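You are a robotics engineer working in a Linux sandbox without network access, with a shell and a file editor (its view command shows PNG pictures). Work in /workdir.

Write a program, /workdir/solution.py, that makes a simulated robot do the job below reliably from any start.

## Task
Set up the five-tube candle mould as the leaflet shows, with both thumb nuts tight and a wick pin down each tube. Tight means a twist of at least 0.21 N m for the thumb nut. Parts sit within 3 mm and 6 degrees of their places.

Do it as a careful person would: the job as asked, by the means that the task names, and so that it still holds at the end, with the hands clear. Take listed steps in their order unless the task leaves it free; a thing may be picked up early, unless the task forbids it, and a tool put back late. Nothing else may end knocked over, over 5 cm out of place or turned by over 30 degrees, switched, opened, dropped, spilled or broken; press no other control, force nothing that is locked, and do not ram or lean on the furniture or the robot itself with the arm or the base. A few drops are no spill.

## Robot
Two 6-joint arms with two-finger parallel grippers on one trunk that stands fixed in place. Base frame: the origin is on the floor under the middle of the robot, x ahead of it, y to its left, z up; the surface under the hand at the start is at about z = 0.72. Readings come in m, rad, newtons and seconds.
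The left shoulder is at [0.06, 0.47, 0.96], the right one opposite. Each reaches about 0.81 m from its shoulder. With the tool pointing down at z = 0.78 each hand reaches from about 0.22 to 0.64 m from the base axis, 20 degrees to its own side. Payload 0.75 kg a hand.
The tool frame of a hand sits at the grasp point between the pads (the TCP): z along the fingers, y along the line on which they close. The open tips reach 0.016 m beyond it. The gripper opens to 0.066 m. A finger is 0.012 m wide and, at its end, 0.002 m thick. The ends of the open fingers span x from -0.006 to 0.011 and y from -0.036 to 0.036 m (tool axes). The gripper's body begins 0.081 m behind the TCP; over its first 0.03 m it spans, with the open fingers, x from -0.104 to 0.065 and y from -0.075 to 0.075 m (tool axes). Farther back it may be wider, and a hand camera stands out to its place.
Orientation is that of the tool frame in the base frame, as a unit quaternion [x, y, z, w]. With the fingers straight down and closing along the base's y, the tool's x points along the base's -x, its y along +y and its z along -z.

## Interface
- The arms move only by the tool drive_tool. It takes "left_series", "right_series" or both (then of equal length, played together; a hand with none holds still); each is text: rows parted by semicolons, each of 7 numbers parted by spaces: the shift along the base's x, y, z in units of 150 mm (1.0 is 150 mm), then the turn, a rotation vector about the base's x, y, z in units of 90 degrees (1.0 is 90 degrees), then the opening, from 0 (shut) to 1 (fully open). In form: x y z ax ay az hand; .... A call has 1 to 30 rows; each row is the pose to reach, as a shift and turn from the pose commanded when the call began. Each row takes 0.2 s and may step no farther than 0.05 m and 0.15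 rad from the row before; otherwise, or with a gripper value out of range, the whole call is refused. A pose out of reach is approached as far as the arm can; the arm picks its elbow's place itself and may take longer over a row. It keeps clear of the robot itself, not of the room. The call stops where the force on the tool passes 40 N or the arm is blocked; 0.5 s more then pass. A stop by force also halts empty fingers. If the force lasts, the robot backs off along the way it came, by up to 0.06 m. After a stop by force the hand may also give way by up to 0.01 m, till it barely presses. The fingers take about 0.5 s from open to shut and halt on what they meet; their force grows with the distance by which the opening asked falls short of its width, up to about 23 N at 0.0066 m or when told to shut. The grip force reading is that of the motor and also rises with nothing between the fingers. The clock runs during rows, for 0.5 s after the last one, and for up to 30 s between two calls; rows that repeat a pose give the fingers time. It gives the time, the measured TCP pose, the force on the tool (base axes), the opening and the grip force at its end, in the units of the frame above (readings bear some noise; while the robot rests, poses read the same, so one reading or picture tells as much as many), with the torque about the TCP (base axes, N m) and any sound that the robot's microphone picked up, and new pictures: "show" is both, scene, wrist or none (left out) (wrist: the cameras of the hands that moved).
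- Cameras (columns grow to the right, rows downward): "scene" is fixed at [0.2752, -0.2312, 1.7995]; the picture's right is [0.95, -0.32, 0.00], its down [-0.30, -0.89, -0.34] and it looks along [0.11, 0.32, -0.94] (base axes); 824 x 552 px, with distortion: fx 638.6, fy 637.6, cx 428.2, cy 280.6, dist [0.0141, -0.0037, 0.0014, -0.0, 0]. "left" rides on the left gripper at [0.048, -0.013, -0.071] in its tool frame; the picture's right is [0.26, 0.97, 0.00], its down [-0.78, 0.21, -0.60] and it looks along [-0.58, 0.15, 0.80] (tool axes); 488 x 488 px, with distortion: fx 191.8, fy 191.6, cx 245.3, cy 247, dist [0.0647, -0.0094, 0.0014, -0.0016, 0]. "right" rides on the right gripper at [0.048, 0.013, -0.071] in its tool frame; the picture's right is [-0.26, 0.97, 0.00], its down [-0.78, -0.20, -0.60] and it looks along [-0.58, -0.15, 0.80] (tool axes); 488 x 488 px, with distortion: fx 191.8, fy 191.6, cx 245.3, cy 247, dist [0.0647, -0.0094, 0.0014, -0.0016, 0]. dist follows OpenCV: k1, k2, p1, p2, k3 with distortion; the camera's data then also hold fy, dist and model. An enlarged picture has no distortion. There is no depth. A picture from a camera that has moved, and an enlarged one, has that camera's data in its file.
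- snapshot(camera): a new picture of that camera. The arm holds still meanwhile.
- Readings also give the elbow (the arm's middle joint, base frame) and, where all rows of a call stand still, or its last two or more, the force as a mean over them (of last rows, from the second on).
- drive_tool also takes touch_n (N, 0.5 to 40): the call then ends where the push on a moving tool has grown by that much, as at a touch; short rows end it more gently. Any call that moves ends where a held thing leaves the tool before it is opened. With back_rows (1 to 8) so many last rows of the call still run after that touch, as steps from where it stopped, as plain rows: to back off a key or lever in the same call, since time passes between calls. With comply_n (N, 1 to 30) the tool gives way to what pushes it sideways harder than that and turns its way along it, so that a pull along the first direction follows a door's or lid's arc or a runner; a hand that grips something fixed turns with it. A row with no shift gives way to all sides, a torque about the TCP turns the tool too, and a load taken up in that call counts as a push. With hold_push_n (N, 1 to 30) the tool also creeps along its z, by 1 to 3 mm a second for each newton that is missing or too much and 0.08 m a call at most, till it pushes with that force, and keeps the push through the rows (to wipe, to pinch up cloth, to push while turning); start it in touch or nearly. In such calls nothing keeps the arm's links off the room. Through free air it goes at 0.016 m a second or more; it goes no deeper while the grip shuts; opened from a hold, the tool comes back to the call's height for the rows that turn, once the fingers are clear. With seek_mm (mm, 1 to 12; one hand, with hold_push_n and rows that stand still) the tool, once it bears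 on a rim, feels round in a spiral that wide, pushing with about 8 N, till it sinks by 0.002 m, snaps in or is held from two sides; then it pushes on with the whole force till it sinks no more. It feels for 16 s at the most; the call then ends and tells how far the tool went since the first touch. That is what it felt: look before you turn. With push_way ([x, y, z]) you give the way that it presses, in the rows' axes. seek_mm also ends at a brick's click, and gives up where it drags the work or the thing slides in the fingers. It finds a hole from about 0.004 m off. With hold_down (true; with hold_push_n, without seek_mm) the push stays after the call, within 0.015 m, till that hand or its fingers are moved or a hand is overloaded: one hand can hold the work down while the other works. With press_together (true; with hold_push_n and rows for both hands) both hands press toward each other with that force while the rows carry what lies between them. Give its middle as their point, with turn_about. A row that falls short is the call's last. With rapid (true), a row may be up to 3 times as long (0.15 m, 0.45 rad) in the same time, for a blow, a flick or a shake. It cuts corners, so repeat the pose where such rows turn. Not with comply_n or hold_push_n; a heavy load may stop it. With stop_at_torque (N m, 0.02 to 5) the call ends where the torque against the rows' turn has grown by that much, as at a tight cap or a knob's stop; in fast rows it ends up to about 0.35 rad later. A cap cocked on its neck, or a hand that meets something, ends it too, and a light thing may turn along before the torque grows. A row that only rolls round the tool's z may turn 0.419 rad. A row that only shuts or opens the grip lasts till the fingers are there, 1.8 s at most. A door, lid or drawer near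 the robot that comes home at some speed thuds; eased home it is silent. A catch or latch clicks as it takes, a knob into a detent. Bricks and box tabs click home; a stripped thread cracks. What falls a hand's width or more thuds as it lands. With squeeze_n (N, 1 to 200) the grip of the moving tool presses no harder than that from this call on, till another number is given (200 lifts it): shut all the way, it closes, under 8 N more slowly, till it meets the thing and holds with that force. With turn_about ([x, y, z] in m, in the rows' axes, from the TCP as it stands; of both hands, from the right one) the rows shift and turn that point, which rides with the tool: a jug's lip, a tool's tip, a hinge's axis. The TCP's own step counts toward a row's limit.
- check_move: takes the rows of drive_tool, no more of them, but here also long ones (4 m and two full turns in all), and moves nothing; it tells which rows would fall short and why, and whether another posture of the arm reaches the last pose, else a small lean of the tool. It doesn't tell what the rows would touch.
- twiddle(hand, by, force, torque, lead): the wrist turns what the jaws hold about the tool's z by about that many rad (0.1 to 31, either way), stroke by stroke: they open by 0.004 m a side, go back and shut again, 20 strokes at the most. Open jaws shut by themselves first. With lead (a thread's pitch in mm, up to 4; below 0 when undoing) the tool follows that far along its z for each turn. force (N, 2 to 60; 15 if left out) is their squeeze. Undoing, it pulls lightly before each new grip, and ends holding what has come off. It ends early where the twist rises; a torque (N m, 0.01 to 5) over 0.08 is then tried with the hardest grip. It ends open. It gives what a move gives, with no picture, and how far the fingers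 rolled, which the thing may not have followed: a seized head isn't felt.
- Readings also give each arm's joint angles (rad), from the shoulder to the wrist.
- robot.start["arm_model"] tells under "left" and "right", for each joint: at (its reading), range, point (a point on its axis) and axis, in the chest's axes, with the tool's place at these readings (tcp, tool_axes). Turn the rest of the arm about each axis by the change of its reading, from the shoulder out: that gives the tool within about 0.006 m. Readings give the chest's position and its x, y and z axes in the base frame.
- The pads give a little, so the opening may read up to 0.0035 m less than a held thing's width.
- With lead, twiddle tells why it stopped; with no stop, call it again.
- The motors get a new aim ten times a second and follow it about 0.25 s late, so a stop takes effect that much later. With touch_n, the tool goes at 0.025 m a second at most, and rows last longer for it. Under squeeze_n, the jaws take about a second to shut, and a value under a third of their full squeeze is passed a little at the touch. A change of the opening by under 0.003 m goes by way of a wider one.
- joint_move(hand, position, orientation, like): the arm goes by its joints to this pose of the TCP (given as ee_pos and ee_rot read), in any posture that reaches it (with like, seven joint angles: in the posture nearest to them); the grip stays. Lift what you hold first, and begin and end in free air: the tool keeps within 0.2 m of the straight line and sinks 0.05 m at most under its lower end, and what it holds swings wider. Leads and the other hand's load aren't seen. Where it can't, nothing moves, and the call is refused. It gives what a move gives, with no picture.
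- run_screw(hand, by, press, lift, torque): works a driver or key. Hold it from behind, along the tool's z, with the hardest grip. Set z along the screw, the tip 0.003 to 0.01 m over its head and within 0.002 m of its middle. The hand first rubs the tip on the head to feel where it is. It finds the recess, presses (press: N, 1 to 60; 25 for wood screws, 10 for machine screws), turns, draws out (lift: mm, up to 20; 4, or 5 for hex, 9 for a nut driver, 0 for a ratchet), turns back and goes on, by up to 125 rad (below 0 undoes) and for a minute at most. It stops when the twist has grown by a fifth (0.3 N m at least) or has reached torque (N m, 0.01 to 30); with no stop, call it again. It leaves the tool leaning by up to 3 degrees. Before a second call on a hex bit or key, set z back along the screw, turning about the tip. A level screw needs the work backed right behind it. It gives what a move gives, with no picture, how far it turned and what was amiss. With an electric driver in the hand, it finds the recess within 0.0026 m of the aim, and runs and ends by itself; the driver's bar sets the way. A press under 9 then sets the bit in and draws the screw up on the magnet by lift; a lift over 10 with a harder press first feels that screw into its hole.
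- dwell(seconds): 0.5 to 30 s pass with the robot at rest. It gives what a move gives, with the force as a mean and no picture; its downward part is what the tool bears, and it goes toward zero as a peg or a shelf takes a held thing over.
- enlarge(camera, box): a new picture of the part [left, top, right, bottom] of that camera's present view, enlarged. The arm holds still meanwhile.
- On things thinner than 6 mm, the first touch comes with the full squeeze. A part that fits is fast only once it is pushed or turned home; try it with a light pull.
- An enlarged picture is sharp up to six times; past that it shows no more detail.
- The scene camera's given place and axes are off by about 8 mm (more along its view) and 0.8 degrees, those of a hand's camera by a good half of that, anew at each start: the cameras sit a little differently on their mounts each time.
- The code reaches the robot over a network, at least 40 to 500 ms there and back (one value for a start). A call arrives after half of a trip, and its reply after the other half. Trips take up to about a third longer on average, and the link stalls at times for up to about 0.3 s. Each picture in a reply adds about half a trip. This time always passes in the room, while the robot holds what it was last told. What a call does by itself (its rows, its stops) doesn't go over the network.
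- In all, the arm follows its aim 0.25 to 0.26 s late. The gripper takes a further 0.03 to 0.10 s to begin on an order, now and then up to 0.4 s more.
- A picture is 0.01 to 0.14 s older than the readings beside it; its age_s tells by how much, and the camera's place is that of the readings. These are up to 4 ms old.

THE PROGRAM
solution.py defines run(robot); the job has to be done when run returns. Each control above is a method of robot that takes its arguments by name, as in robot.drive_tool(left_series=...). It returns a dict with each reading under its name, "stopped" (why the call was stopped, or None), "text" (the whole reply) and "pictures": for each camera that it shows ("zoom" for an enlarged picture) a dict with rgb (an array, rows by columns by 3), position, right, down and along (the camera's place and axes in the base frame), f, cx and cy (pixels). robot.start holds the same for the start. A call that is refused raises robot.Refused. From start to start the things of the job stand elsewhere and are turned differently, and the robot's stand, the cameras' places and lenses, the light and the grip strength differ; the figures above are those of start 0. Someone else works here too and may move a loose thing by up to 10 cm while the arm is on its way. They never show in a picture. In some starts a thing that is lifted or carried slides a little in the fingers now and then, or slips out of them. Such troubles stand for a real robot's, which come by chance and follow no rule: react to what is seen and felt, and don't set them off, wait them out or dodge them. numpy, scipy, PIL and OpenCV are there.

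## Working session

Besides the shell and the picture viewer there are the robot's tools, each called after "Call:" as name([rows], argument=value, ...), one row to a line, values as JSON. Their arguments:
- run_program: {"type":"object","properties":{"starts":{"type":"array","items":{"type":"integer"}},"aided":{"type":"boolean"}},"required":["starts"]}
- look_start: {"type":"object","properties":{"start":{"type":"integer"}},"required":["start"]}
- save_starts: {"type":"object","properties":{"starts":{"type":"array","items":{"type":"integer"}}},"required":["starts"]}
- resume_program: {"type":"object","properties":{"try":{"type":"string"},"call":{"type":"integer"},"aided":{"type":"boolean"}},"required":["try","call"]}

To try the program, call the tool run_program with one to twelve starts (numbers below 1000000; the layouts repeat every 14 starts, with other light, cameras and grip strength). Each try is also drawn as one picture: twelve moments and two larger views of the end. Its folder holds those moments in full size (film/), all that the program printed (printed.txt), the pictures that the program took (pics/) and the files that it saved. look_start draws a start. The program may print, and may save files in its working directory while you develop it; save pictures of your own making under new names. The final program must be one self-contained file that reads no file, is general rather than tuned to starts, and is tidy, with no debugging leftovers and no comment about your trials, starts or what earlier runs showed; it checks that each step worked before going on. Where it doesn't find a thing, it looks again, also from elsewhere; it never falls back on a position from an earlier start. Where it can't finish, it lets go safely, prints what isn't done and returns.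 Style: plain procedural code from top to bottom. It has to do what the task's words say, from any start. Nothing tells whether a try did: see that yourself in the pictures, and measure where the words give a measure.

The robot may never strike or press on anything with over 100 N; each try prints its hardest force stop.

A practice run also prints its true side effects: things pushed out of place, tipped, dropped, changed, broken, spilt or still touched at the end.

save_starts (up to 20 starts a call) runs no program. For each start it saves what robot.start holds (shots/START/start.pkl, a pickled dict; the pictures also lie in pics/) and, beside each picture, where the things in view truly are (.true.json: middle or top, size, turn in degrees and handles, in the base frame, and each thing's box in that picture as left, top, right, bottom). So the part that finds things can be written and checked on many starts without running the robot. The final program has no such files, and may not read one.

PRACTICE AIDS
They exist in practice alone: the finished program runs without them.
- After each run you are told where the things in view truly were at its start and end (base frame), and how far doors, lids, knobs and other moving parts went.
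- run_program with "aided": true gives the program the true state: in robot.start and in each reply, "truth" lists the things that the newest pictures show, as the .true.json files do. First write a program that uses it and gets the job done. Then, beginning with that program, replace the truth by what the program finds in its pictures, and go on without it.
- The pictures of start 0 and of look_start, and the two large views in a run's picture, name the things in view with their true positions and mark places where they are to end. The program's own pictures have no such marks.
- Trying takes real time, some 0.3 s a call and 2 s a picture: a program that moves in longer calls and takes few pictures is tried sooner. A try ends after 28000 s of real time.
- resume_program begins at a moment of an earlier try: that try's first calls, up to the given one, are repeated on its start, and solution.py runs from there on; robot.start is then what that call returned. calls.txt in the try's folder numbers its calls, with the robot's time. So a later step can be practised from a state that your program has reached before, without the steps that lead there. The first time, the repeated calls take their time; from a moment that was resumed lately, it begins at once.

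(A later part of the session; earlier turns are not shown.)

```bash
cd /workdir && cat src/80_handle.py
```

```text
# ---------------------------------------------------------------- taking and setting parts

def sight(hand, thing, doubt):
    """Fit a thing to a fresh picture of the hand's camera."""
    pic = look_at(hand, points_of(thing["kind"], thing["pose"]), 28)
    return fit([pic], SHAPES[thing["kind"]], thing["pose"], doubt, besides(thing))


def resight(hand, thing, doubt):
    """Measure a thing again; one that isn't there any more is forgotten."""
    found = sight(hand, thing, doubt)
    if found["score"] < least_score(thing) - 0.08 or found["count"] < 25:
        forget(thing)
        raise Trouble("the %s is not where it was" % thing["kind"])
    thing["pose"] = found["pose"]
    return found


def sight_mould(hand, near):
    """Measure where the mould stands, as this hand sees it."""
    form, pose, held = mould_shape(), base_pose(), ARM[hand]["held"]
    if held:
        held["pose"] = tool_pose(hand) @ held["in_hand"]
    points = apply(pose, form["edges"][:, :3])
    pic = look_at(hand, points[norm(points[:, :2] - near[:2, 3], axis=1) < 130], 10)
    found = fit([pic], form, pose, spread(2, 2, 0.7, 0.15, 0.15, 0.6), loose())
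    if found["score"] < 0.35:
        raise Trouble("the mould is not where it was")
    set_base(upright(found["pose"] @ inv(pose) @ near) @ inv(upright(near)) @ pose)


def sight_held(hand):
    """Measure how the part lies in the fingers."""
    thing = ARM[hand]["held"]
    pic = look_at(hand, points_of(thing["kind"], tool_pose(hand) @ thing["in_hand"]), 25)
    doubt = spread(1.5, 0.4, 1.5, 1, 3, 1, inv(thing["in_hand"]) @ shift(*PAD))
    for widen, draws in ((1, 24), (16, 120)):
        found = fit([pic], SHAPES[thing["kind"]], pic["tool"] @ thing["in_hand"], doubt * widen, draws=draws)
        if found["score"] > 0.36:
            thing.update(pose=found["pose"], in_hand=inv(pic["tool"]) @ found["pose"])
            return
    raise Trouble("the %s can't be made out in the fingers" % thing["kind"])


def shut_on(hand, thing, hold, squeeze=200):
    """Shut the fingers on a point of a part, and check by their opening that they have it."""
    in_hand, width = inv(tool_pose(hand)) @ thing["pose"], PARTS[thing["kind"]]["width"]
    if not any(EMPTY_GAP < grip(hand, 0, squeeze_n=squeeze) < width + 2.5 for _ in range(2)):
        grip(hand, width + TAKE_ROOM)
        raise Trouble("the fingers have missed the %s" % thing["kind"])
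    thing.update(slot=None, in_hand=shift(y=-apply(in_hand, hold)[1]) @ in_hand)
    ARM[hand]["held"] = thing


def close_in(hand, thing, tool, squeeze):
    """Come down on a part, looking for it again twice, and grip it. Gives the tool's pose."""
    kind, way = thing["kind"], way_out(tool)
    grasp, hold = inv(thing["pose"]) @ tool, apply(inv(thing["pose"]) @ tool, PAD)
    for across in (4, 1.5):
        pose = resight(hand, thing, rest_doubt(thing, across, 1))["pose"]
        tool = pose @ grasp if COUNT[kind] == 1 or thing["rest"] else shift(*apply(pose, hold) - apply(tool, PAD)) @ tool
        if across > 2:
            go(hand, shift(*way * (22 + (kind == "tube") * 10)) @ tool)
    line_up(hand, tool, [PAD], 0, 1.0, way)
    shut_on(hand, thing, hold, squeeze)
    thing["home"] = thing["pose"]
    return tool


def seize(hand, thing, tool, squeeze=200):
    park(HANDS[hand == "left"])
    rise(hand)
    ARM[hand]["gap"] = PARTS[thing["kind"]]["width"] + TAKE_ROOM
    travel(hand, tool)
    go(hand, shift(*22 * way_out(tool) + (28 + (thing["kind"] == "tube") * 10) * UP) @ tool)
    return close_in(hand, thing, tool, squeeze)


def on_mould(kind, pose):
    return (np.abs(points_of(kind, inv(base_pose()) @ pose)[:, :2]) < [140, 35]).all(1).any()


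def pin_depth(pose):
    """How deep a pin stands in the mould or in its block."""
    return PARTS["pin"]["depth"] if on_mould("pin", pose) else 42


def take(hand, thing, tool):
    """Pick a part up. A pin is drawn out with a light grip, in which it can swivel instead of binding in its hole."""
    if thing["kind"] == "pin" and not thing["rest"]:
        tool = seize(hand, thing, tool, 2.5)
        try:
            for above in range(15, pin_depth(thing["pose"]) + 25, 20):
                go(hand, shift(z=above) @ tool, 8)
        finally:
            grip(hand, 0, squeeze_n=200)
    else:
        go(hand, shift(z=25) @ seize(hand, thing, tool), 8)
    sight_held(hand)


def carry_over(hand, target):
    """Bring the held part high over the target. Gives the tool pose in which it is to be left there."""
    planned = leave_pose(hand, target)
    if planned is None:
        raise Trouble("the %s hand can't set the %s down there" % (hand, ARM[hand]["held"]["kind"]))
    travel(hand, planned)
    sight_held(hand)
    return planned


def tool_for(hand, target, planned):
    """The tool pose nearest to the planned one that holds the part upright at the target."""
    thing = ARM[hand]["held"]
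    yaw = yaw_of(inv(target) @ planned @ thing["in_hand"])
    if COUNT[thing["kind"]] == 1:
        yaw = np.pi * round(yaw / np.pi)
    return target @ turn("z", yaw) @ inv(thing["in_hand"])


def let_go(hand):
    """Take the push off, open the fingers a little and draw them up."""
    thing, arm = ARM[hand]["held"], ARM[hand]
    tool = tool_pose(hand)
    thing["pose"], arm["held"] = tool @ thing["in_hand"], None
    go(hand, shift(z=2) @ tool)
    grip(hand, PARTS[thing["kind"]]["width"] + LEAVE_ROOM)
    if abs(tool[2, 1]) > 0.1:
        tool = shift(*18 * way_out(tool)) @ tool
        go(hand, tool, 8)
    go(hand, shift(z=35) @ tool, 8)


def lead_points(thing):
    """The points of the held part that enter first, in the tool's frame."""
    return apply(thing["in_hand"], [(x, 0, 0) for x in (POSTS if COUNT[thing["kind"]] == 1 else [0])])


def set_down(hand, spot):
    """Stand the held part on the table, or lay it there if it was picked up fallen."""
    thing = ARM[hand]["held"]
    if thing["rest"]:
        goal = spot @ inv(thing["in_hand"])
        travel(hand, goal)
    else:
        goal = tool_for(hand, spot, carry_over(hand, spot))
    go(hand, shift(z=12) @ goal)
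    lower(hand, goal, [PAD])
    let_go(hand)


def put_down(hand):
    """Empty the hand: a pin goes back into the hole it came from, another part onto free table."""
    thing = ARM[hand]["held"]
    if thing["rest"]:
        return set_down(hand, thing["home"])
    if thing["kind"] != "pin":
        spots = free_spots(thing, {hand, nearest_hand(base_pose())}, 20)
        return set_down(hand, next((spot for spot in spots if leave_pose(hand, spot) is not None), thing["home"]))
    depth = pin_depth(thing["home"])
    hole = shift(*apply(thing["home"], depth * UP) - depth * UP)
    goal = tool_for(hand, hole, carry_over(hand, hole))
    go(hand, shift(z=depth + 22) @ goal)
    sight_held(hand)
    goal = tool_for(hand, hole, goal)
    line_up(hand, goal, lead_points(thing), depth + 2.5, 0.5)
    if lower(hand, goal, lead_points(thing), (10, depth - 4)) > depth - 30:
        raise Trouble("the pin does not go back into its hole")
    let_go(hand)


def sight_seat(hand, slot, planned):
    """Measure the mould from just over the seat, or from beside it where the load or the hand's lean hides it."""
    kind = ARM[hand]["held"]["kind"]
    entry = shift(z=PARTS[kind]["depth"]) @ aim_for(kind, slot)
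    over = shift(z=22) @ tool_for(hand, entry, planned)
    steps = []
    if COUNT[kind] == 1:
        eye = (inv(base_pose()) @ over @ ARM[hand]["mount"])[1, 3]
        near, far = min(2.5 * abs(eye) - 110, 0), 110 + 2.5 * abs(eye)
        steps = [np.sign(eye) * step * base_pose()[:2, 1] for step in (near, 0.7 * near, far, 0.4 * near)]
    elif kind == "pin" and lean_of(over @ DOWN) > 30 * DEG:
        steps = [-60 * over[:2, 2]]
    views = [shift(*step) @ over for step in steps if joint_room(hand, inverse(hand, shift(*step) @ over)) > 0.02]
    go(hand, (views + [over])[0], 20)
    sight_mould(hand, entry)
    if views:
        go(hand, over, 20)


def aim_for(kind, slot):
    """Where a part has to be let go, given how the seal or the bar sits that guides it."""
    target = shift(z=THREAD * (kind == "nut")) @ slot_pose(kind, slot)
    for guide in of_kind({"tube": "seal", "pin": "bar"}.get(kind)):
        for mouth in apply(guide["pose"], [(x, 0, 22) for x in (SOCKETS if kind == "pin" else [0])]):
            if guide["slot"] is not None and norm(mouth[:2] - target[:2, 3]) < 5:
                target[:2, 3] = mouth[:2]
    return target


def off_seat(kind, slot, pose):
    """How far a part, at the height where it is held, is from where it belongs."""
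    return apply(inv(slot_pose(kind, slot)) @ pose, PARTS[kind]["hold"] * UP) - PARTS[kind]["hold"] * UP


def sits_true(kind, slot, pose):
    off = off_seat(kind, slot, pose)
    return norm(off[:2]) < 3 and -5 < off[2] < 2.5 and lean_of(pose) < 4 * DEG


def check_seat(hand, thing, slot):
    """Look at a part that was let go, and may have tipped or dropped since; it counts as set in only where it sits true."""
    kind, others = thing["kind"], besides(thing)
    pic = look_at(hand, [points_of(kind, thing["pose"]), points_of(kind, slot_pose(kind, slot))], 28)
    found = fit([pic], SHAPES[kind], thing["pose"], spread(1, 1, 1.5, 0.7, 0.7, 0.5), others)
    if found["score"] < 0.5 or not sits_true(kind, slot, found["pose"]):
        tipped = fit([pic], SHAPES[kind], thing["pose"], spread(2, 2, 3, 7, 7, 7), others)
        found = max(found, tipped, seat_fit(pic, kind, slot, others), key=lambda f: f["score"])
    thing["pose"] = found["pose"]
    if found["score"] < 0.36 or not sits_true(kind, slot, found["pose"]):
        raise Trouble("the %s does not sit in its place" % kind)
    thing.update(slot=slot, seat=shift(z=-off_seat(kind, slot, found["pose"])[2]) @ inv(base_pose()) @ found["pose"])


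def lower_pin(hand, slot, goal):
    """Lower a pin by its tip through the bar, then by its head, since it swivels in the fingers, into the seal."""
    thing = ARM[hand]["held"]
    height = 52 + lower(hand, shift(z=52) @ goal, lead_points(thing), (-40, PARTS["pin"]["depth"] - 56))
    for aside in (0, 1.5, -1.5):
        if 4 < height < 60:
            if height < 25:
                go(hand, shift(z=32) @ goal, 8)
            sight_mould(hand, shift(z=PARTS["pin"]["depth"]) @ aim_for("pin", slot))
            goal = tool_for(hand, aim_for("pin", slot), goal)
            height = lower(hand, shift(*aside * goal[:2, 0]) @ goal, [PAD])
    return height


def set_in(hand, slot):
    """Put the held part into its seat in the mould; once it has entered, it is not pulled out again."""
    thing = ARM[hand]["held"]
    kind, depth = thing["kind"], PARTS[thing["kind"]]["depth"]
    planned = carry_over(hand, slot_pose(kind, slot))
    for _ in range(3):
        sight_seat(hand, slot, planned)
        sight_held(hand)
        goal = tool_for(hand, aim_for(kind, slot), planned)
        line_up(hand, goal, lead_points(thing), depth + 2.5, PARTS[kind]["play"])
        height = lower_pin(hand, slot, goal) if kind == "pin" else lower(hand, goal, lead_points(thing), (10, depth - 4))
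        if height < np.clip(depth - 9, 2.2, 60):
            let_go(hand)
            return screw_down(thing, slot) if kind == "nut" else check_seat(hand, thing, slot)
        go(hand, shift(z=depth + 14) @ goal, 8)
    raise Trouble("the %s does not go in" % kind)


def push_home(thing, slot):
    """Take a fresh hold of a part that has stuck on its way in, and ease it down."""
    way = plan(thing["kind"], thing["pose"], slot_pose(thing["kind"], slot), besides(thing))
    if way["cost"] == np.inf:
        raise Trouble("no hand gets at the %s" % thing["kind"])
    hand = way["hand"]
    seize(hand, thing, way["take"])
    goal = shift(z=(slot_pose(thing["kind"], slot) - thing["pose"])[2, 3]) @ tool_pose(hand)
    lower(hand, goal, lead_points(thing))
    let_go(hand)
    check_seat(hand, thing, slot)


def drag_out(nut):
    """Draw a nut that no hand gets at into the open, with a pin as a hook, and put the pin back."""
    pin, way, (start, end) = plan_drag(nut)
    hand = way["hand"]
    take(hand, pin, way["take"])
    travel(hand, start)
    go(hand, shift(z=35) @ start)
    sight_held(hand)
    hook = tool_for(hand, shift(z=3) @ upright(nut["pose"]), start)
    line_up(hand, hook, lead_points(pin), 14, 1.0)
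    go(hand, hook, 4)
    pull = (end - hook)[:2, 3]
    go(hand, shift(*pull) @ hook, 5)
    nut["pose"] = shift(*pull) @ nut["pose"]
    go(hand, shift(*pull, 25) @ hook, 8)
    sight_held(hand)
    put_down(hand)
    survey()


def locate(thing):
    """Measure a fallen part from two sides, as it may lean on something."""
    middle = middle_of(thing["kind"], thing["pose"])
    hand, doubt = nearest_hand(shift(*middle)), rest_doubt(thing, 5, 3, 8)
    across = (thing["pose"] @ inv(RESTS[thing["kind"]][thing["rest"]][0]))[:3, 1]
    for side in (-70, 70):
        hover(hand, middle + side * across)
        doubt = inv(inv(doubt) + resight(hand, thing, doubt)["info"] / 4) + spread(1, 1, 1, 0.3, 0.3, 0.3)


def take_over(hand, thing, grasp):
    """Grip a part that the other hand holds out, looking at it twice on the way."""
    hold = apply(grasp, PAD)
    for back, across in ((50, 4), (24, 1.5)):
        go(hand, thing["pose"] @ grasp @ shift(z=-back), 15)
        found = sight(hand, thing, spread(across, across, across, 1.5, 1.5, 1.5, shift(*hold)))
        if found["score"] < 0.36:
            raise Trouble("the %s can't be made out in the other hand" % thing["kind"])
        thing["pose"] = found["pose"]
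    for back in (18, 0, 0, 0, 0):
        if norm(apply(tool_pose(hand), PAD) - apply(thing["pose"], hold)) > 1.5:
            go(hand, thing["pose"] @ grasp @ shift(z=-back), 6)
    shut_on(hand, thing, hold)


def pass_over(thing, way):
    """Hand a part that was picked up fallen to the other hand, which takes it from its top."""
    giver, taker, gap = way["giver"], way["hand"], PARTS[thing["kind"]]["width"] + TAKE_ROOM
    park(giver)
    ARM[taker]["gap"] = gap
    travel(taker, stand_off(taker, way["meeting"] @ way["taken"] @ shift(z=-50)))
    travel(giver, stand_off(giver, way["meeting"] @ way["given"]))
    try:
        go(giver, way["meeting"] @ way["given"], 15)
        sight_held(giver)
        take_over(taker, thing, way["taken"])
        ARM[giver]["held"] = None
        thing.update(rest=0, home=way["spot"])
        grip(giver, gap)
    finally:
        empty, grasp = (giver, way["given"]) if ARM[taker]["held"] else (taker, way["taken"])
        clear = way["meeting"] @ grasp @ shift(z=-50)
        go(empty, clear, 10)
        go(empty, stand_off(empty, clear))
        park(empty)
    sight_held(taker)


def swing(hand, grasp, angle, rise, pace, **options):
    """Turn the hand about the axis of the nut that it has, or would have, in this grasp."""
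    take_bearings(hand)
    way = eased(abs(angle) / pace)
    tools = tool_pose(hand) @ inv(grasp) @ turn("z", way * angle) @ shift(z=way * rise) @ grasp
    return drive(hand, inverse(hand, tools), **options)


def screw_down(thing, slot):
    """Run a nut that stands on its post down the thread, till one fresh grip after another meets the full twist."""
    hand, grasp, start, end = plan_strokes(slot)
    park(HANDS[hand == "left"])
    rise(hand)
    ARM[hand]["gap"] = PARTS["nut"]["width"] + TAKE_ROOM
    height, stops = (thing["pose"] - slot_pose("nut", slot))[2, 3], 0
    to_turn = height / PITCH * 2 * np.pi
    travel(hand, slot_pose("nut", slot) @ turn("z", start) @ grasp)
    while to_turn > -45:
        go(hand, shift(z=height + 14) @ slot_pose("nut", slot) @ turn("z", start) @ grasp, 8)
        sight_mould(hand, slot_pose("nut", slot))
        thing["pose"] = shift(z=height) @ slot_pose("nut", slot)
        found = sight(hand, thing, spread(0.5, 0.5, 2, 0.7, 0.7, 10))
        if found["score"] < 0.36:
            raise Trouble("the nut is not on its post")
        height = (found["pose"] - slot_pose("nut", slot))[2, 3]
        if stops > 2 and height < 4:
            return thing.update(slot=slot, seat=shift(slot, 0, PARTS["nut"]["seat"]) @ turn("z", yaw_of(inv(base_pose()) @ found["pose"])))
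        if stops > 5:
            raise Trouble("the nut binds on its thread")
        line_up(hand, shift(z=0.85 * height) @ slot_pose("nut", slot) @ turn("z", start) @ grasp, [PAD], 0, 0.7)
        grip(hand, 0, squeeze_n=200)
        go(hand, shift(z=-1.5) @ tool_pose(hand))
        angle, pace = (0.9, 0.06) if stops else (1.9, 0.07) if height < 2 else (np.inf, 0.11)
        angle = min(angle, start - end)
        advance = PITCH * angle / (2 * np.pi)
        stopped = swing(hand, grasp, -angle, -advance, pace, stop_at_torque=TIGHT * (1.35 if to_turn > -18 else 1.05))
        stops = stops + 1 if "torque" in str(stopped) else max(stops - 0.5, 0)
        height, to_turn = height - advance, to_turn - angle
        grip(hand, PARTS["nut"]["width"] + TAKE_ROOM)
        turned = start - yaw_of(inv(base_pose()) @ tool_pose(hand) @ inv(grasp))
        swing(hand, grasp, (turned + 0.5) % (2 * np.pi) - 0.5, 14, 0.13)
    raise Trouble("the nut does not get tight")
```

```bash
cd /workdir && cat src/20_shapes.py src/30_fit.py
```

```text
# ---------------------------------------------------------------- shapes of the parts
# A shape has edges (rows of point and direction), round walls, whose outline depends on the
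# viewpoint, and convex solids that hide what lies behind them. Its origin is under its middle.

SOCKETS = (-80, -40, 0, 40, 80)
POSTS = (-120, 120)


def ring(x, z, r, n, y=0.0):
    a = (np.arange(n) + 0.5) * 2 * np.pi / n
    return np.c_[x + r * np.cos(a), y + r * np.sin(a), np.full(n, z), -np.sin(a), np.cos(a), np.zeros(n)]


def segment(a, b, n):
    a, d = np.array(a, float), np.subtract(b, a)
    return np.c_[a + np.outer((np.arange(n) + 0.5) / n, d), np.tile(d / norm(d), (n, 1))]


def rectangle(x, y, z, corner, n_long, n_short):
    return np.vstack([segment((corner - x, s * y, z), (x - corner, s * y, z), n_long) for s in (1, -1)]
                     + [segment((s * x, corner - y, z), (s * x, y - corner, z), n_short) for s in (1, -1)])


def dodecagon(z, r):
    corners = [(r * np.cos(a), r * np.sin(a), z) for a in (np.arange(13) + 0.5) * np.pi / 6]
    return np.vstack([segment(a, b, 4) for a, b in zip(corners, corners[1:])])


def hull(points):
    return np.unique(ConvexHull(points).equations.round(5), axis=0)


def slab(x0, x1, y0, y1, z0, z1, corner=0.0):
    return hull([(x + sx * a, y + sy * b, z) for x, sx in ((x0, 1), (x1, -1)) for y, sy in ((y0, 1), (y1, -1))
                 for z in (z0, z1) for a, b in ((corner, 0), (0, corner))])


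def cone(x, z0, z1, r0, r1):
    return hull([(x + r * np.cos(a), r * np.sin(a), z) for z, r in ((z0, r0), (z1, r1))
                 for a in np.arange(16) * np.pi / 8])


def shape(edges, walls, solids, **more):
    return dict(more, edges=np.vstack(edges), walls=[(x, 0, *rest) for x, *rest in walls], solids=solids)


def merged(parts):
    """One shape from pairs of an upright part's kind and pose."""
    form = {"edges": np.zeros((0, 6)), "walls": [], "solids": []}
    for kind, T in parts:
        edges, (dx, dy, dz) = SHAPES[kind]["edges"], T[:3, 3]
        form["edges"] = np.vstack([form["edges"], np.c_[apply(T, edges[:, :3]), edges[:, 3:] @ T[:3, :3].T]])
        form["walls"] += [(x + dx, y + dy, z0 + dz, z1 + dz, r, n) for x, y, z0, z1, r, n in SHAPES[kind]["walls"]]
        form["solids"] += [planes @ inv(T) for planes in SHAPES[kind]["solids"]]
    return form


SHAPES = {
    "base": shape(
        [ring(x, 17.05, 14.38, 40) for x in SOCKETS] + [ring(x, 102.65, 7.42, 20) for x in POSTS]
        + [ring(x, 148, 3.0, 16) for x in POSTS]
        + [rectangle(139.44, 39.44, 17.15, 7, 50, 14), rectangle(140, 40, 2.3, 7, 24, 8)],
        [(x, 19, 101, 7.35, 14) for x in POSTS] + [(x, 105, 146, 3.8, 14) for x in POSTS],
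        [slab(-139.4, 139.4, -39.4, 39.4, 0, 17, 4)] + [cone(x, 5, 102.6, 7.3, 7.3) for x in POSTS]
        + [cone(x, 50, 147, 3.75, 3.75) for x in POSTS]),
    "seal": shape(
        [ring(0, 30, 7.96, 24), ring(0, 30, 8.6, 24), ring(0, 17.95, 13, 48), ring(0, 0.95, 13, 48)],
        [(0, 2, 17, 13, 8), (0, 20, 25, 9.8, 4)],
        [cone(0, 0, 17.9, 13, 13), cone(0, 5, 25, 9.8, 9.8), cone(0, 25, 30, 9.8, 8.6)]),
    "tube": shape(
        [ring(0, 80, 10.68, 40), ring(0, 80, 11.63, 40), ring(0, 0.4, 12, 40)],
        [(0, 2, 78, 11.95, 24)],
        [cone(0, 0, 79.8, 11.9, 11.9)],
        bore=(ring(0, 0.2, 10.55, 40), 80, 10.2)),
    "trough": shape(
        [ring(x, 10, 10.68, 32) for x in SOCKETS] + [ring(x, 10, 4.2, 24) for x in POSTS]
        + [rectangle(134.8, 24, 0.7, 6, 30, 8), rectangle(101.7, 23.75, 21.8, 4, 30, 8), rectangle(99, 20.25, 21.9, 1, 30, 8)]
        + [segment((s * 134.6, -18, 10), (s * 134.6, 18, 10), 10) for s in (1, -1)]
        + [segment((s * 106, t * 23.65, 10), (s * 129, t * 23.65, 10), 6) for s in (1, -1) for t in (1, -1)],
        [],
        [slab(-134.6, 134.6, -23.6, 23.6, 0, 10, 3), slab(-101.7, 101.7, 20.3, 23.7, 1, 21.8),
         slab(-101.7, 101.7, -23.7, -20.3, 1, 21.8), slab(99, 101.7, -22, 22, 1, 21.8), slab(-101.7, -99, -22, 22, 1, 21.8)]),
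    "bar": shape(
        [ring(x, 22, 4.42, 24) for x in SOCKETS] + [ring(x, 22, 4.2, 24) for x in POSTS]
        + [ring(x, 0.3, 8.95, 20) for x in POSTS] + [ring(x, 0, 4.2, 16) for x in POSTS]
        + [ring(x, 14, 2.2, 12) for x in SOCKETS] + [rectangle(131.6, 8.76, 22, 4, 50, 5), rectangle(132, 9, 14.9, 4, 24, 2)],
        [(x, 1, 13, 8.95, 4) for x in POSTS],
        [slab(-131.7, 131.7, -8.7, 8.7, 14, 22, 2)] + [cone(x, 0, 15, 8.9, 8.9) for x in POSTS]),
    "nut": shape(
        [ring(0, 14, 4.4, 24), dodecagon(14, 13.6), dodecagon(4.3, 14), ring(0, 0, 4.4, 16), ring(0, 0, 7, 24)],
        [(0, 5, 13, 13.8, 4)],
        [cone(0, 4, 14, 13.4, 13.4), cone(0, 0, 5, 7, 7)]),
    "pin": shape(
        [ring(0, 123, 5.2, 16), ring(0, 121.8, 6.4, 24), ring(0, 107.3, 6.3, 24), ring(0, 1, 1.35, 40)],
        [(0, 108, 121, 6.4, 8), (0, 24, 106, 1.4, 20), (0, 2, 24, 1.4, 14)],
        [cone(0, 106.8, 121.8, 6.25, 6.25), cone(0, 1, 108, 1.45, 1.45)]),
    "rack": shape(
        [ring(28 * i, 20, 13.4, 32, 28 * (-1) ** (i + 1)) for i in range(-2, 3)]
        + [rectangle(79.7, 54.7, 20, 4, 30, 20), rectangle(80, 55, 0.4, 4, 16, 10)],
        [],
        [slab(-79.7, 79.7, -54.7, 54.7, 0, 20, 2)]),
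    "block": shape(
        [ring(25 * i, 46, 2.6, 6, 25 * (-1) ** (i + 1)) for i in range(-2, 3)]
        + [rectangle(70, 45, 46, 4, 30, 20), rectangle(70, 45, 0.4, 4, 16, 10)],
        [],
        [slab(-70, 70, -45, 45, 0, 46, 2)]),
    "cup": shape(
        [ring(0, 35, 27.7, 48), ring(0, 35, 26.2, 48), ring(0, 0.5, 27.7, 48)],
        [(0, 2, 33, 27.7, 12)],
        [cone(0, 0, 35, 27.7, 27.7)]),
}


def box_corners(x0, x1, y, z0, z1):
    return [(x, s * y, z) for x in (x0, x1) for s in (1, -1) for z in (z0, z1)]


def hand_pieces(gap):
    """Corners of the convex pieces of a hand in its tool frame: four of the fingers, then the body."""
    pieces = []
    for s in (1, -1):
        tip = [(x, s * (gap / 2 + y), 16) for x in (-4, 9) for y in (0, 2.5)]
        waist = [(x, s * (gap / 2 + y), -32) for x in (-22, 20) for y in (2, 25)]
        root = [(x, s * (gap / 2 + y), z) for x in (-28, 28) for y in (3, 27) for z in (-45, -62)]
        pieces += [tip + waist, waist + root]
    return pieces + [box_corners(-23, 23, 75, -100, -70), box_corners(-36, 36, 75, -106, -96),
                     box_corners(44, 66, 26, -112, -70), box_corners(-104, -55, 23, -130, -81),
                     box_corners(-55, 44, 32, -200, -100)]


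def fingertips(gap):
    """The outline of the fingertips as their own camera sees it."""
    edges = []
    for s in (1, -1):
        outer, back, corner, heel, inner = ((x, s * (gap / 2 + y), z) for x, y, z in (
            (8.25, 1.75, 16), (13.4, 13.3, -10), (8.25, -0.1, 16), (-1.65, -0.1, 16), (-10.8, 2.45, -10)))
        edges += [segment(outer, back, 20), segment(corner, heel, 10), segment(heel, inner, 20)]
    return shape(edges, [], [])


# ---------------------------------------------------------------- fitting shapes to pictures
# A picture is a dict with rgb, f, centre, pose (of the camera) and screens (what of the robot is in view).

def project(pic, points):
    Q = apply(inv(pic["pose"]), points)
    return Q[..., :2] / np.maximum(Q[..., 2:], 1.0) * pic["f"] + pic["centre"]


def onto_plane(pic, pixels, z):
    pixels = np.asarray(pixels, float)
    rays = np.concatenate([(pixels - pic["centre"]) / pic["f"], np.ones_like(pixels[..., :1])], -1) @ pic["pose"][:3, :3].T
    eye = pic["pose"][:3, 3]
    return eye + rays * (z - eye[2]) / np.minimum(rays[..., 2:], -1e-3)


def in_frame(pic, pixels, margin=3):
    return ((pixels > margin) & (pixels < np.array(pic["rgb"].shape[1::-1]) - 1 - margin)).all(-1)


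def outline(form, eye):
    edges = [form["edges"]]
    for x, y, z0, z1, r, n in form["walls"]:
        d = eye[:2] - [x, y]
        for a in np.arctan2(d[1], d[0]) + np.array([1, -1]) * np.arccos(min(1, r / norm(d))):
            u, v = x + r * np.cos(a), y + r * np.sin(a)
            edges.append(segment((u, v, z0), (u, v, z1), n))
    return np.vstack(edges)


def hidden(points, eye, solids, margin):
    """Which points have a solid, grown by margin, between them and the eye."""
    out = np.zeros(len(points), bool)
    for planes in solids:
        a = points @ planes[:, :3].T + planes[:, 3] - margin
        b = planes[:, :3] @ eye + planes[:, 3] - margin
        t = a / np.where(a == b, 1e-9, a - b)
        out |= np.where(a > b, t, 0).max(1, initial=0) < np.where(a < b, t, 1).min(1, initial=1)
    return out


def through_bore(form, eye):
    """What the eye sees of the far end of a hollow shape."""
    edges, top, radius = form.get("bore", (np.zeros((0, 6)), 1, 0))
    return edges[norm(edges[:, :2] + (eye[:2] - edges[:, :2]) * top / max(eye[2], 1), axis=1) < radius]


def visible_edges(pic, form, T, others=()):
    eye = pic["pose"][:3, 3]
    local_eye = apply(inv(T), eye)
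    edges = outline(form, local_eye)
    edges = np.vstack([edges[~hidden(edges[:, :3], local_eye, form["solids"], -0.15)], through_bore(form, local_eye)])
    edges = edges[in_frame(pic, project(pic, apply(T, edges[:, :3])))]
    for pose, solids, margin in pic["screens"] + [(t["pose"], SHAPES[t["kind"]]["solids"], 0.6) for t in others]:
        edges = edges[~hidden(apply(inv(pose) @ T, edges[:, :3]), apply(inv(pose), eye), solids, margin)]
    if lean_of(T) > 1 and form["solids"]:  # seen edge-on, a ring's many points would outvote the rest
        cell = 2.5 * pic["f"] / norm(local_eye)
        edges = edges[np.unique(project(pic, apply(T, edges[:, :3])) // cell, axis=0, return_index=True)[1]]
    return edges


def edge_pixels(pic, edges, T):
    """Where the edge points fall in the picture, and the edges' normals there."""
    at = project(pic, apply(T, edges[:, :3]))
    along = project(pic, apply(T, edges[:, :3] + 0.01 * edges[:, 3:])) - at
    along /= norm(along, axis=1, keepdims=True) + 1e-12
    return at, np.c_[along[:, 1], -along[:, 0]]


def edge_jacobian(pic, edges, T, normals):
    """Motion of the edge points along the given picture directions for a change of the pose."""
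    M = inv(pic["pose"]) @ T
    Q = apply(M, edges[:, :3])
    normals = np.broadcast_to(normals, (len(Q), 2))
    g = (np.c_[normals, -(normals * Q[:, :2]).sum(1) / Q[:, 2]] * pic["f"] / Q[:, 2:]) @ M[:3, :3]
    return np.c_[g, np.cross(edges[:, :3], g)]


def edge_candidates(pic, at, normals, reach):
    """Offsets and strengths (0 to 1) of the colour steps along each normal."""
    if "smooth" not in pic:
        pic["smooth"] = cv2.GaussianBlur(pic["rgb"].astype("f4"), (0, 0), 0.6)
    s = np.arange(-reach - 1, reach + 1.01, 0.5)
    line = at[:, None] + s[None, :, None] * normals[:, None]
    aside = np.c_[-normals[:, 1], normals[:, 0]][:, None]
    colour = sum(cv2.remap(pic["smooth"], (line + k * aside).astype("f4"), None, cv2.INTER_LINEAR,
                           borderMode=cv2.BORDER_REPLICATE) for k in (-1.5, 0, 1.5)) / 3
    slope = norm(colour[:, 2:] - colour[:, :-2], axis=2)
    before, here, after = slope[:, :-2], slope[:, 1:-1], slope[:, 2:]
    peak = (here > before) & (here >= after) & (here > 4)
    offset = s[2:-2] + np.where(peak, 0.25 * (before - after) / np.minimum(before - 2 * here + after, -1e-6), 0)
    return offset, np.where(peak, here / (here + 12), 0)


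def refine(pics, form, T, prior, cov, others=(), widths=(3, 2, 1.3, 0.9)):
    """Pull a pose onto the nearest edges. Gives the pose, its score (0 to 1) and what the pictures tell of it."""
    seen = [(pic, visible_edges(pic, form, T, others)) for pic in pics]
    seen = [(pic, edges) for pic, edges in seen if len(edges)]
    count = sum(len(edges) for _, edges in seen)
    if count < 12:
        return {"pose": T, "score": 0.0, "count": count, "info": np.zeros((6, 6))}
    stiffness = inv(cov)
    pic, edges = seen[0]
    shape_doubt = 0.13 * pic["f"] / np.median(norm(apply(inv(pic["pose"]) @ T, edges[:, :3]), axis=1))
    for width in np.hypot(widths, shape_doubt):
        rows = []
        for pic, edges in seen:
            at, normals = edge_pixels(pic, edges, T)
            rows.append(edge_candidates(pic, at, normals, np.ceil(2.5 * width)) + (edge_jacobian(pic, edges, T, normals),))
        offset, strength, J = (np.vstack(column) for column in zip(*rows))
        x, away = np.zeros(6), to_vector(inv(prior) @ T)
        for _ in range(5):
            match = strength * np.exp(-0.5 * ((offset - (J @ x)[:, None]) / width) ** 2)
            best = (np.arange(count), match.argmax(1))
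            weighted = J.T * match[best] / (2 * width) ** 2
            x = np.linalg.solve(weighted @ J + stiffness, weighted @ offset[best] - stiffness @ away)
        T = T @ to_pose(x)
    return {"pose": T, "score": match[best].mean(), "count": count, "info": weighted @ J}


def edge_directions(rgb, blur):
    """For each pixel the doubled angle of its edge as a vector, short where the edge is faint."""
    smooth = cv2.GaussianBlur(rgb.astype("f4"), (0, 0), 0.8)
    gx, gy = cv2.Sobel(smooth, -1, 1, 0) / 8, cv2.Sobel(smooth, -1, 0, 1) / 8
    field = np.dstack([(gx * gx - gy * gy).sum(2), 2 * (gx * gy).sum(2)])
    return cv2.GaussianBlur(field / (norm(field, axis=2, keepdims=True) + 50), (0, 0), blur)


def fit(pics, form, prior, cov, others=(), draws=24):
    """Search the poses that cov allows about the prior in the first picture, and refine the best in all."""
    pic = pics[0]
    edges = visible_edges(pic, form, prior, others)
    expected = len(edges)
    if expected < 12:
        return refine(pics, form, prior, prior, cov, others)
    edges = edges[::1 + expected // 200]
    slide = np.array([edge_jacobian(pic, edges, prior, axis).mean(0) for axis in np.eye(2)])
    slide_cov = slide @ cov @ slide.T
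    gain = cov @ slide.T @ inv(slide_cov)
    reach = np.clip(3.5 * np.sqrt(np.diag(slide_cov)) // 3, 1, 30)
    grid = 3 * np.stack(np.meshgrid(*(np.arange(-r, r + 1) for r in reach)), -1).reshape(-1, 2)
    grid = grid[((grid @ inv(slide_cov + np.eye(2))) * grid).sum(1) < 14]
    at = edge_pixels(pic, edges, prior)[0]
    low = np.maximum(at.min(0) - 3 * reach - 30, 0).astype(int)
    high = (at.max(0) + 3 * reach + 30).astype(int)
    field = edge_directions(pic["rgb"][low[1]:high[1], low[0]:high[0]], 1.8)
    random, root, guesses = np.random.default_rng(0), np.linalg.cholesky(cov), []
    for i in range(draws):
        x = root @ random.normal(size=6) * min(i / 6, 1.2)
        T = prior @ to_pose(x - gain @ slide @ x)
        at, n = edge_pixels(pic, edges, T)
        found = cv2.remap(field, (grid[:, None] + at - low).astype("f4"), None, cv2.INTER_NEAREST)
        votes = found[..., 0] @ (n[:, 0] ** 2 - n[:, 1] ** 2) + found[..., 1] @ (2 * n[:, 0] * n[:, 1])
        guesses.append((votes.max(), T, at + grid[votes.argmax()]))
    starts = [prior]
    for _, T, target in sorted(guesses, key=lambda g: -g[0])[:max(2, draws // 4)]:
        for _ in range(3):
            J = np.vstack([edge_jacobian(pic, edges, T, axis) for axis in np.eye(2)]) / 8
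            miss = (target - project(pic, apply(T, edges[:, :3]))).T.ravel() / 8
            T = T @ to_pose(np.linalg.solve(J.T @ J + inv(cov), J.T @ miss - inv(cov) @ to_vector(inv(prior) @ T)))
        starts.append(T)
    results = [refine([pic], form, T, prior, cov, others, (4, 2.5, 1.5, 1.1)) for T in starts]
    for r in results:
        away = to_vector(inv(prior) @ r["pose"])
        r["merit"] = r["score"] * min(1, r["count"] / expected + 0.1) - 0.002 * away @ inv(cov) @ away
    return refine(pics, form, max(results, key=lambda r: r["merit"])["pose"], prior, cov, others)
```

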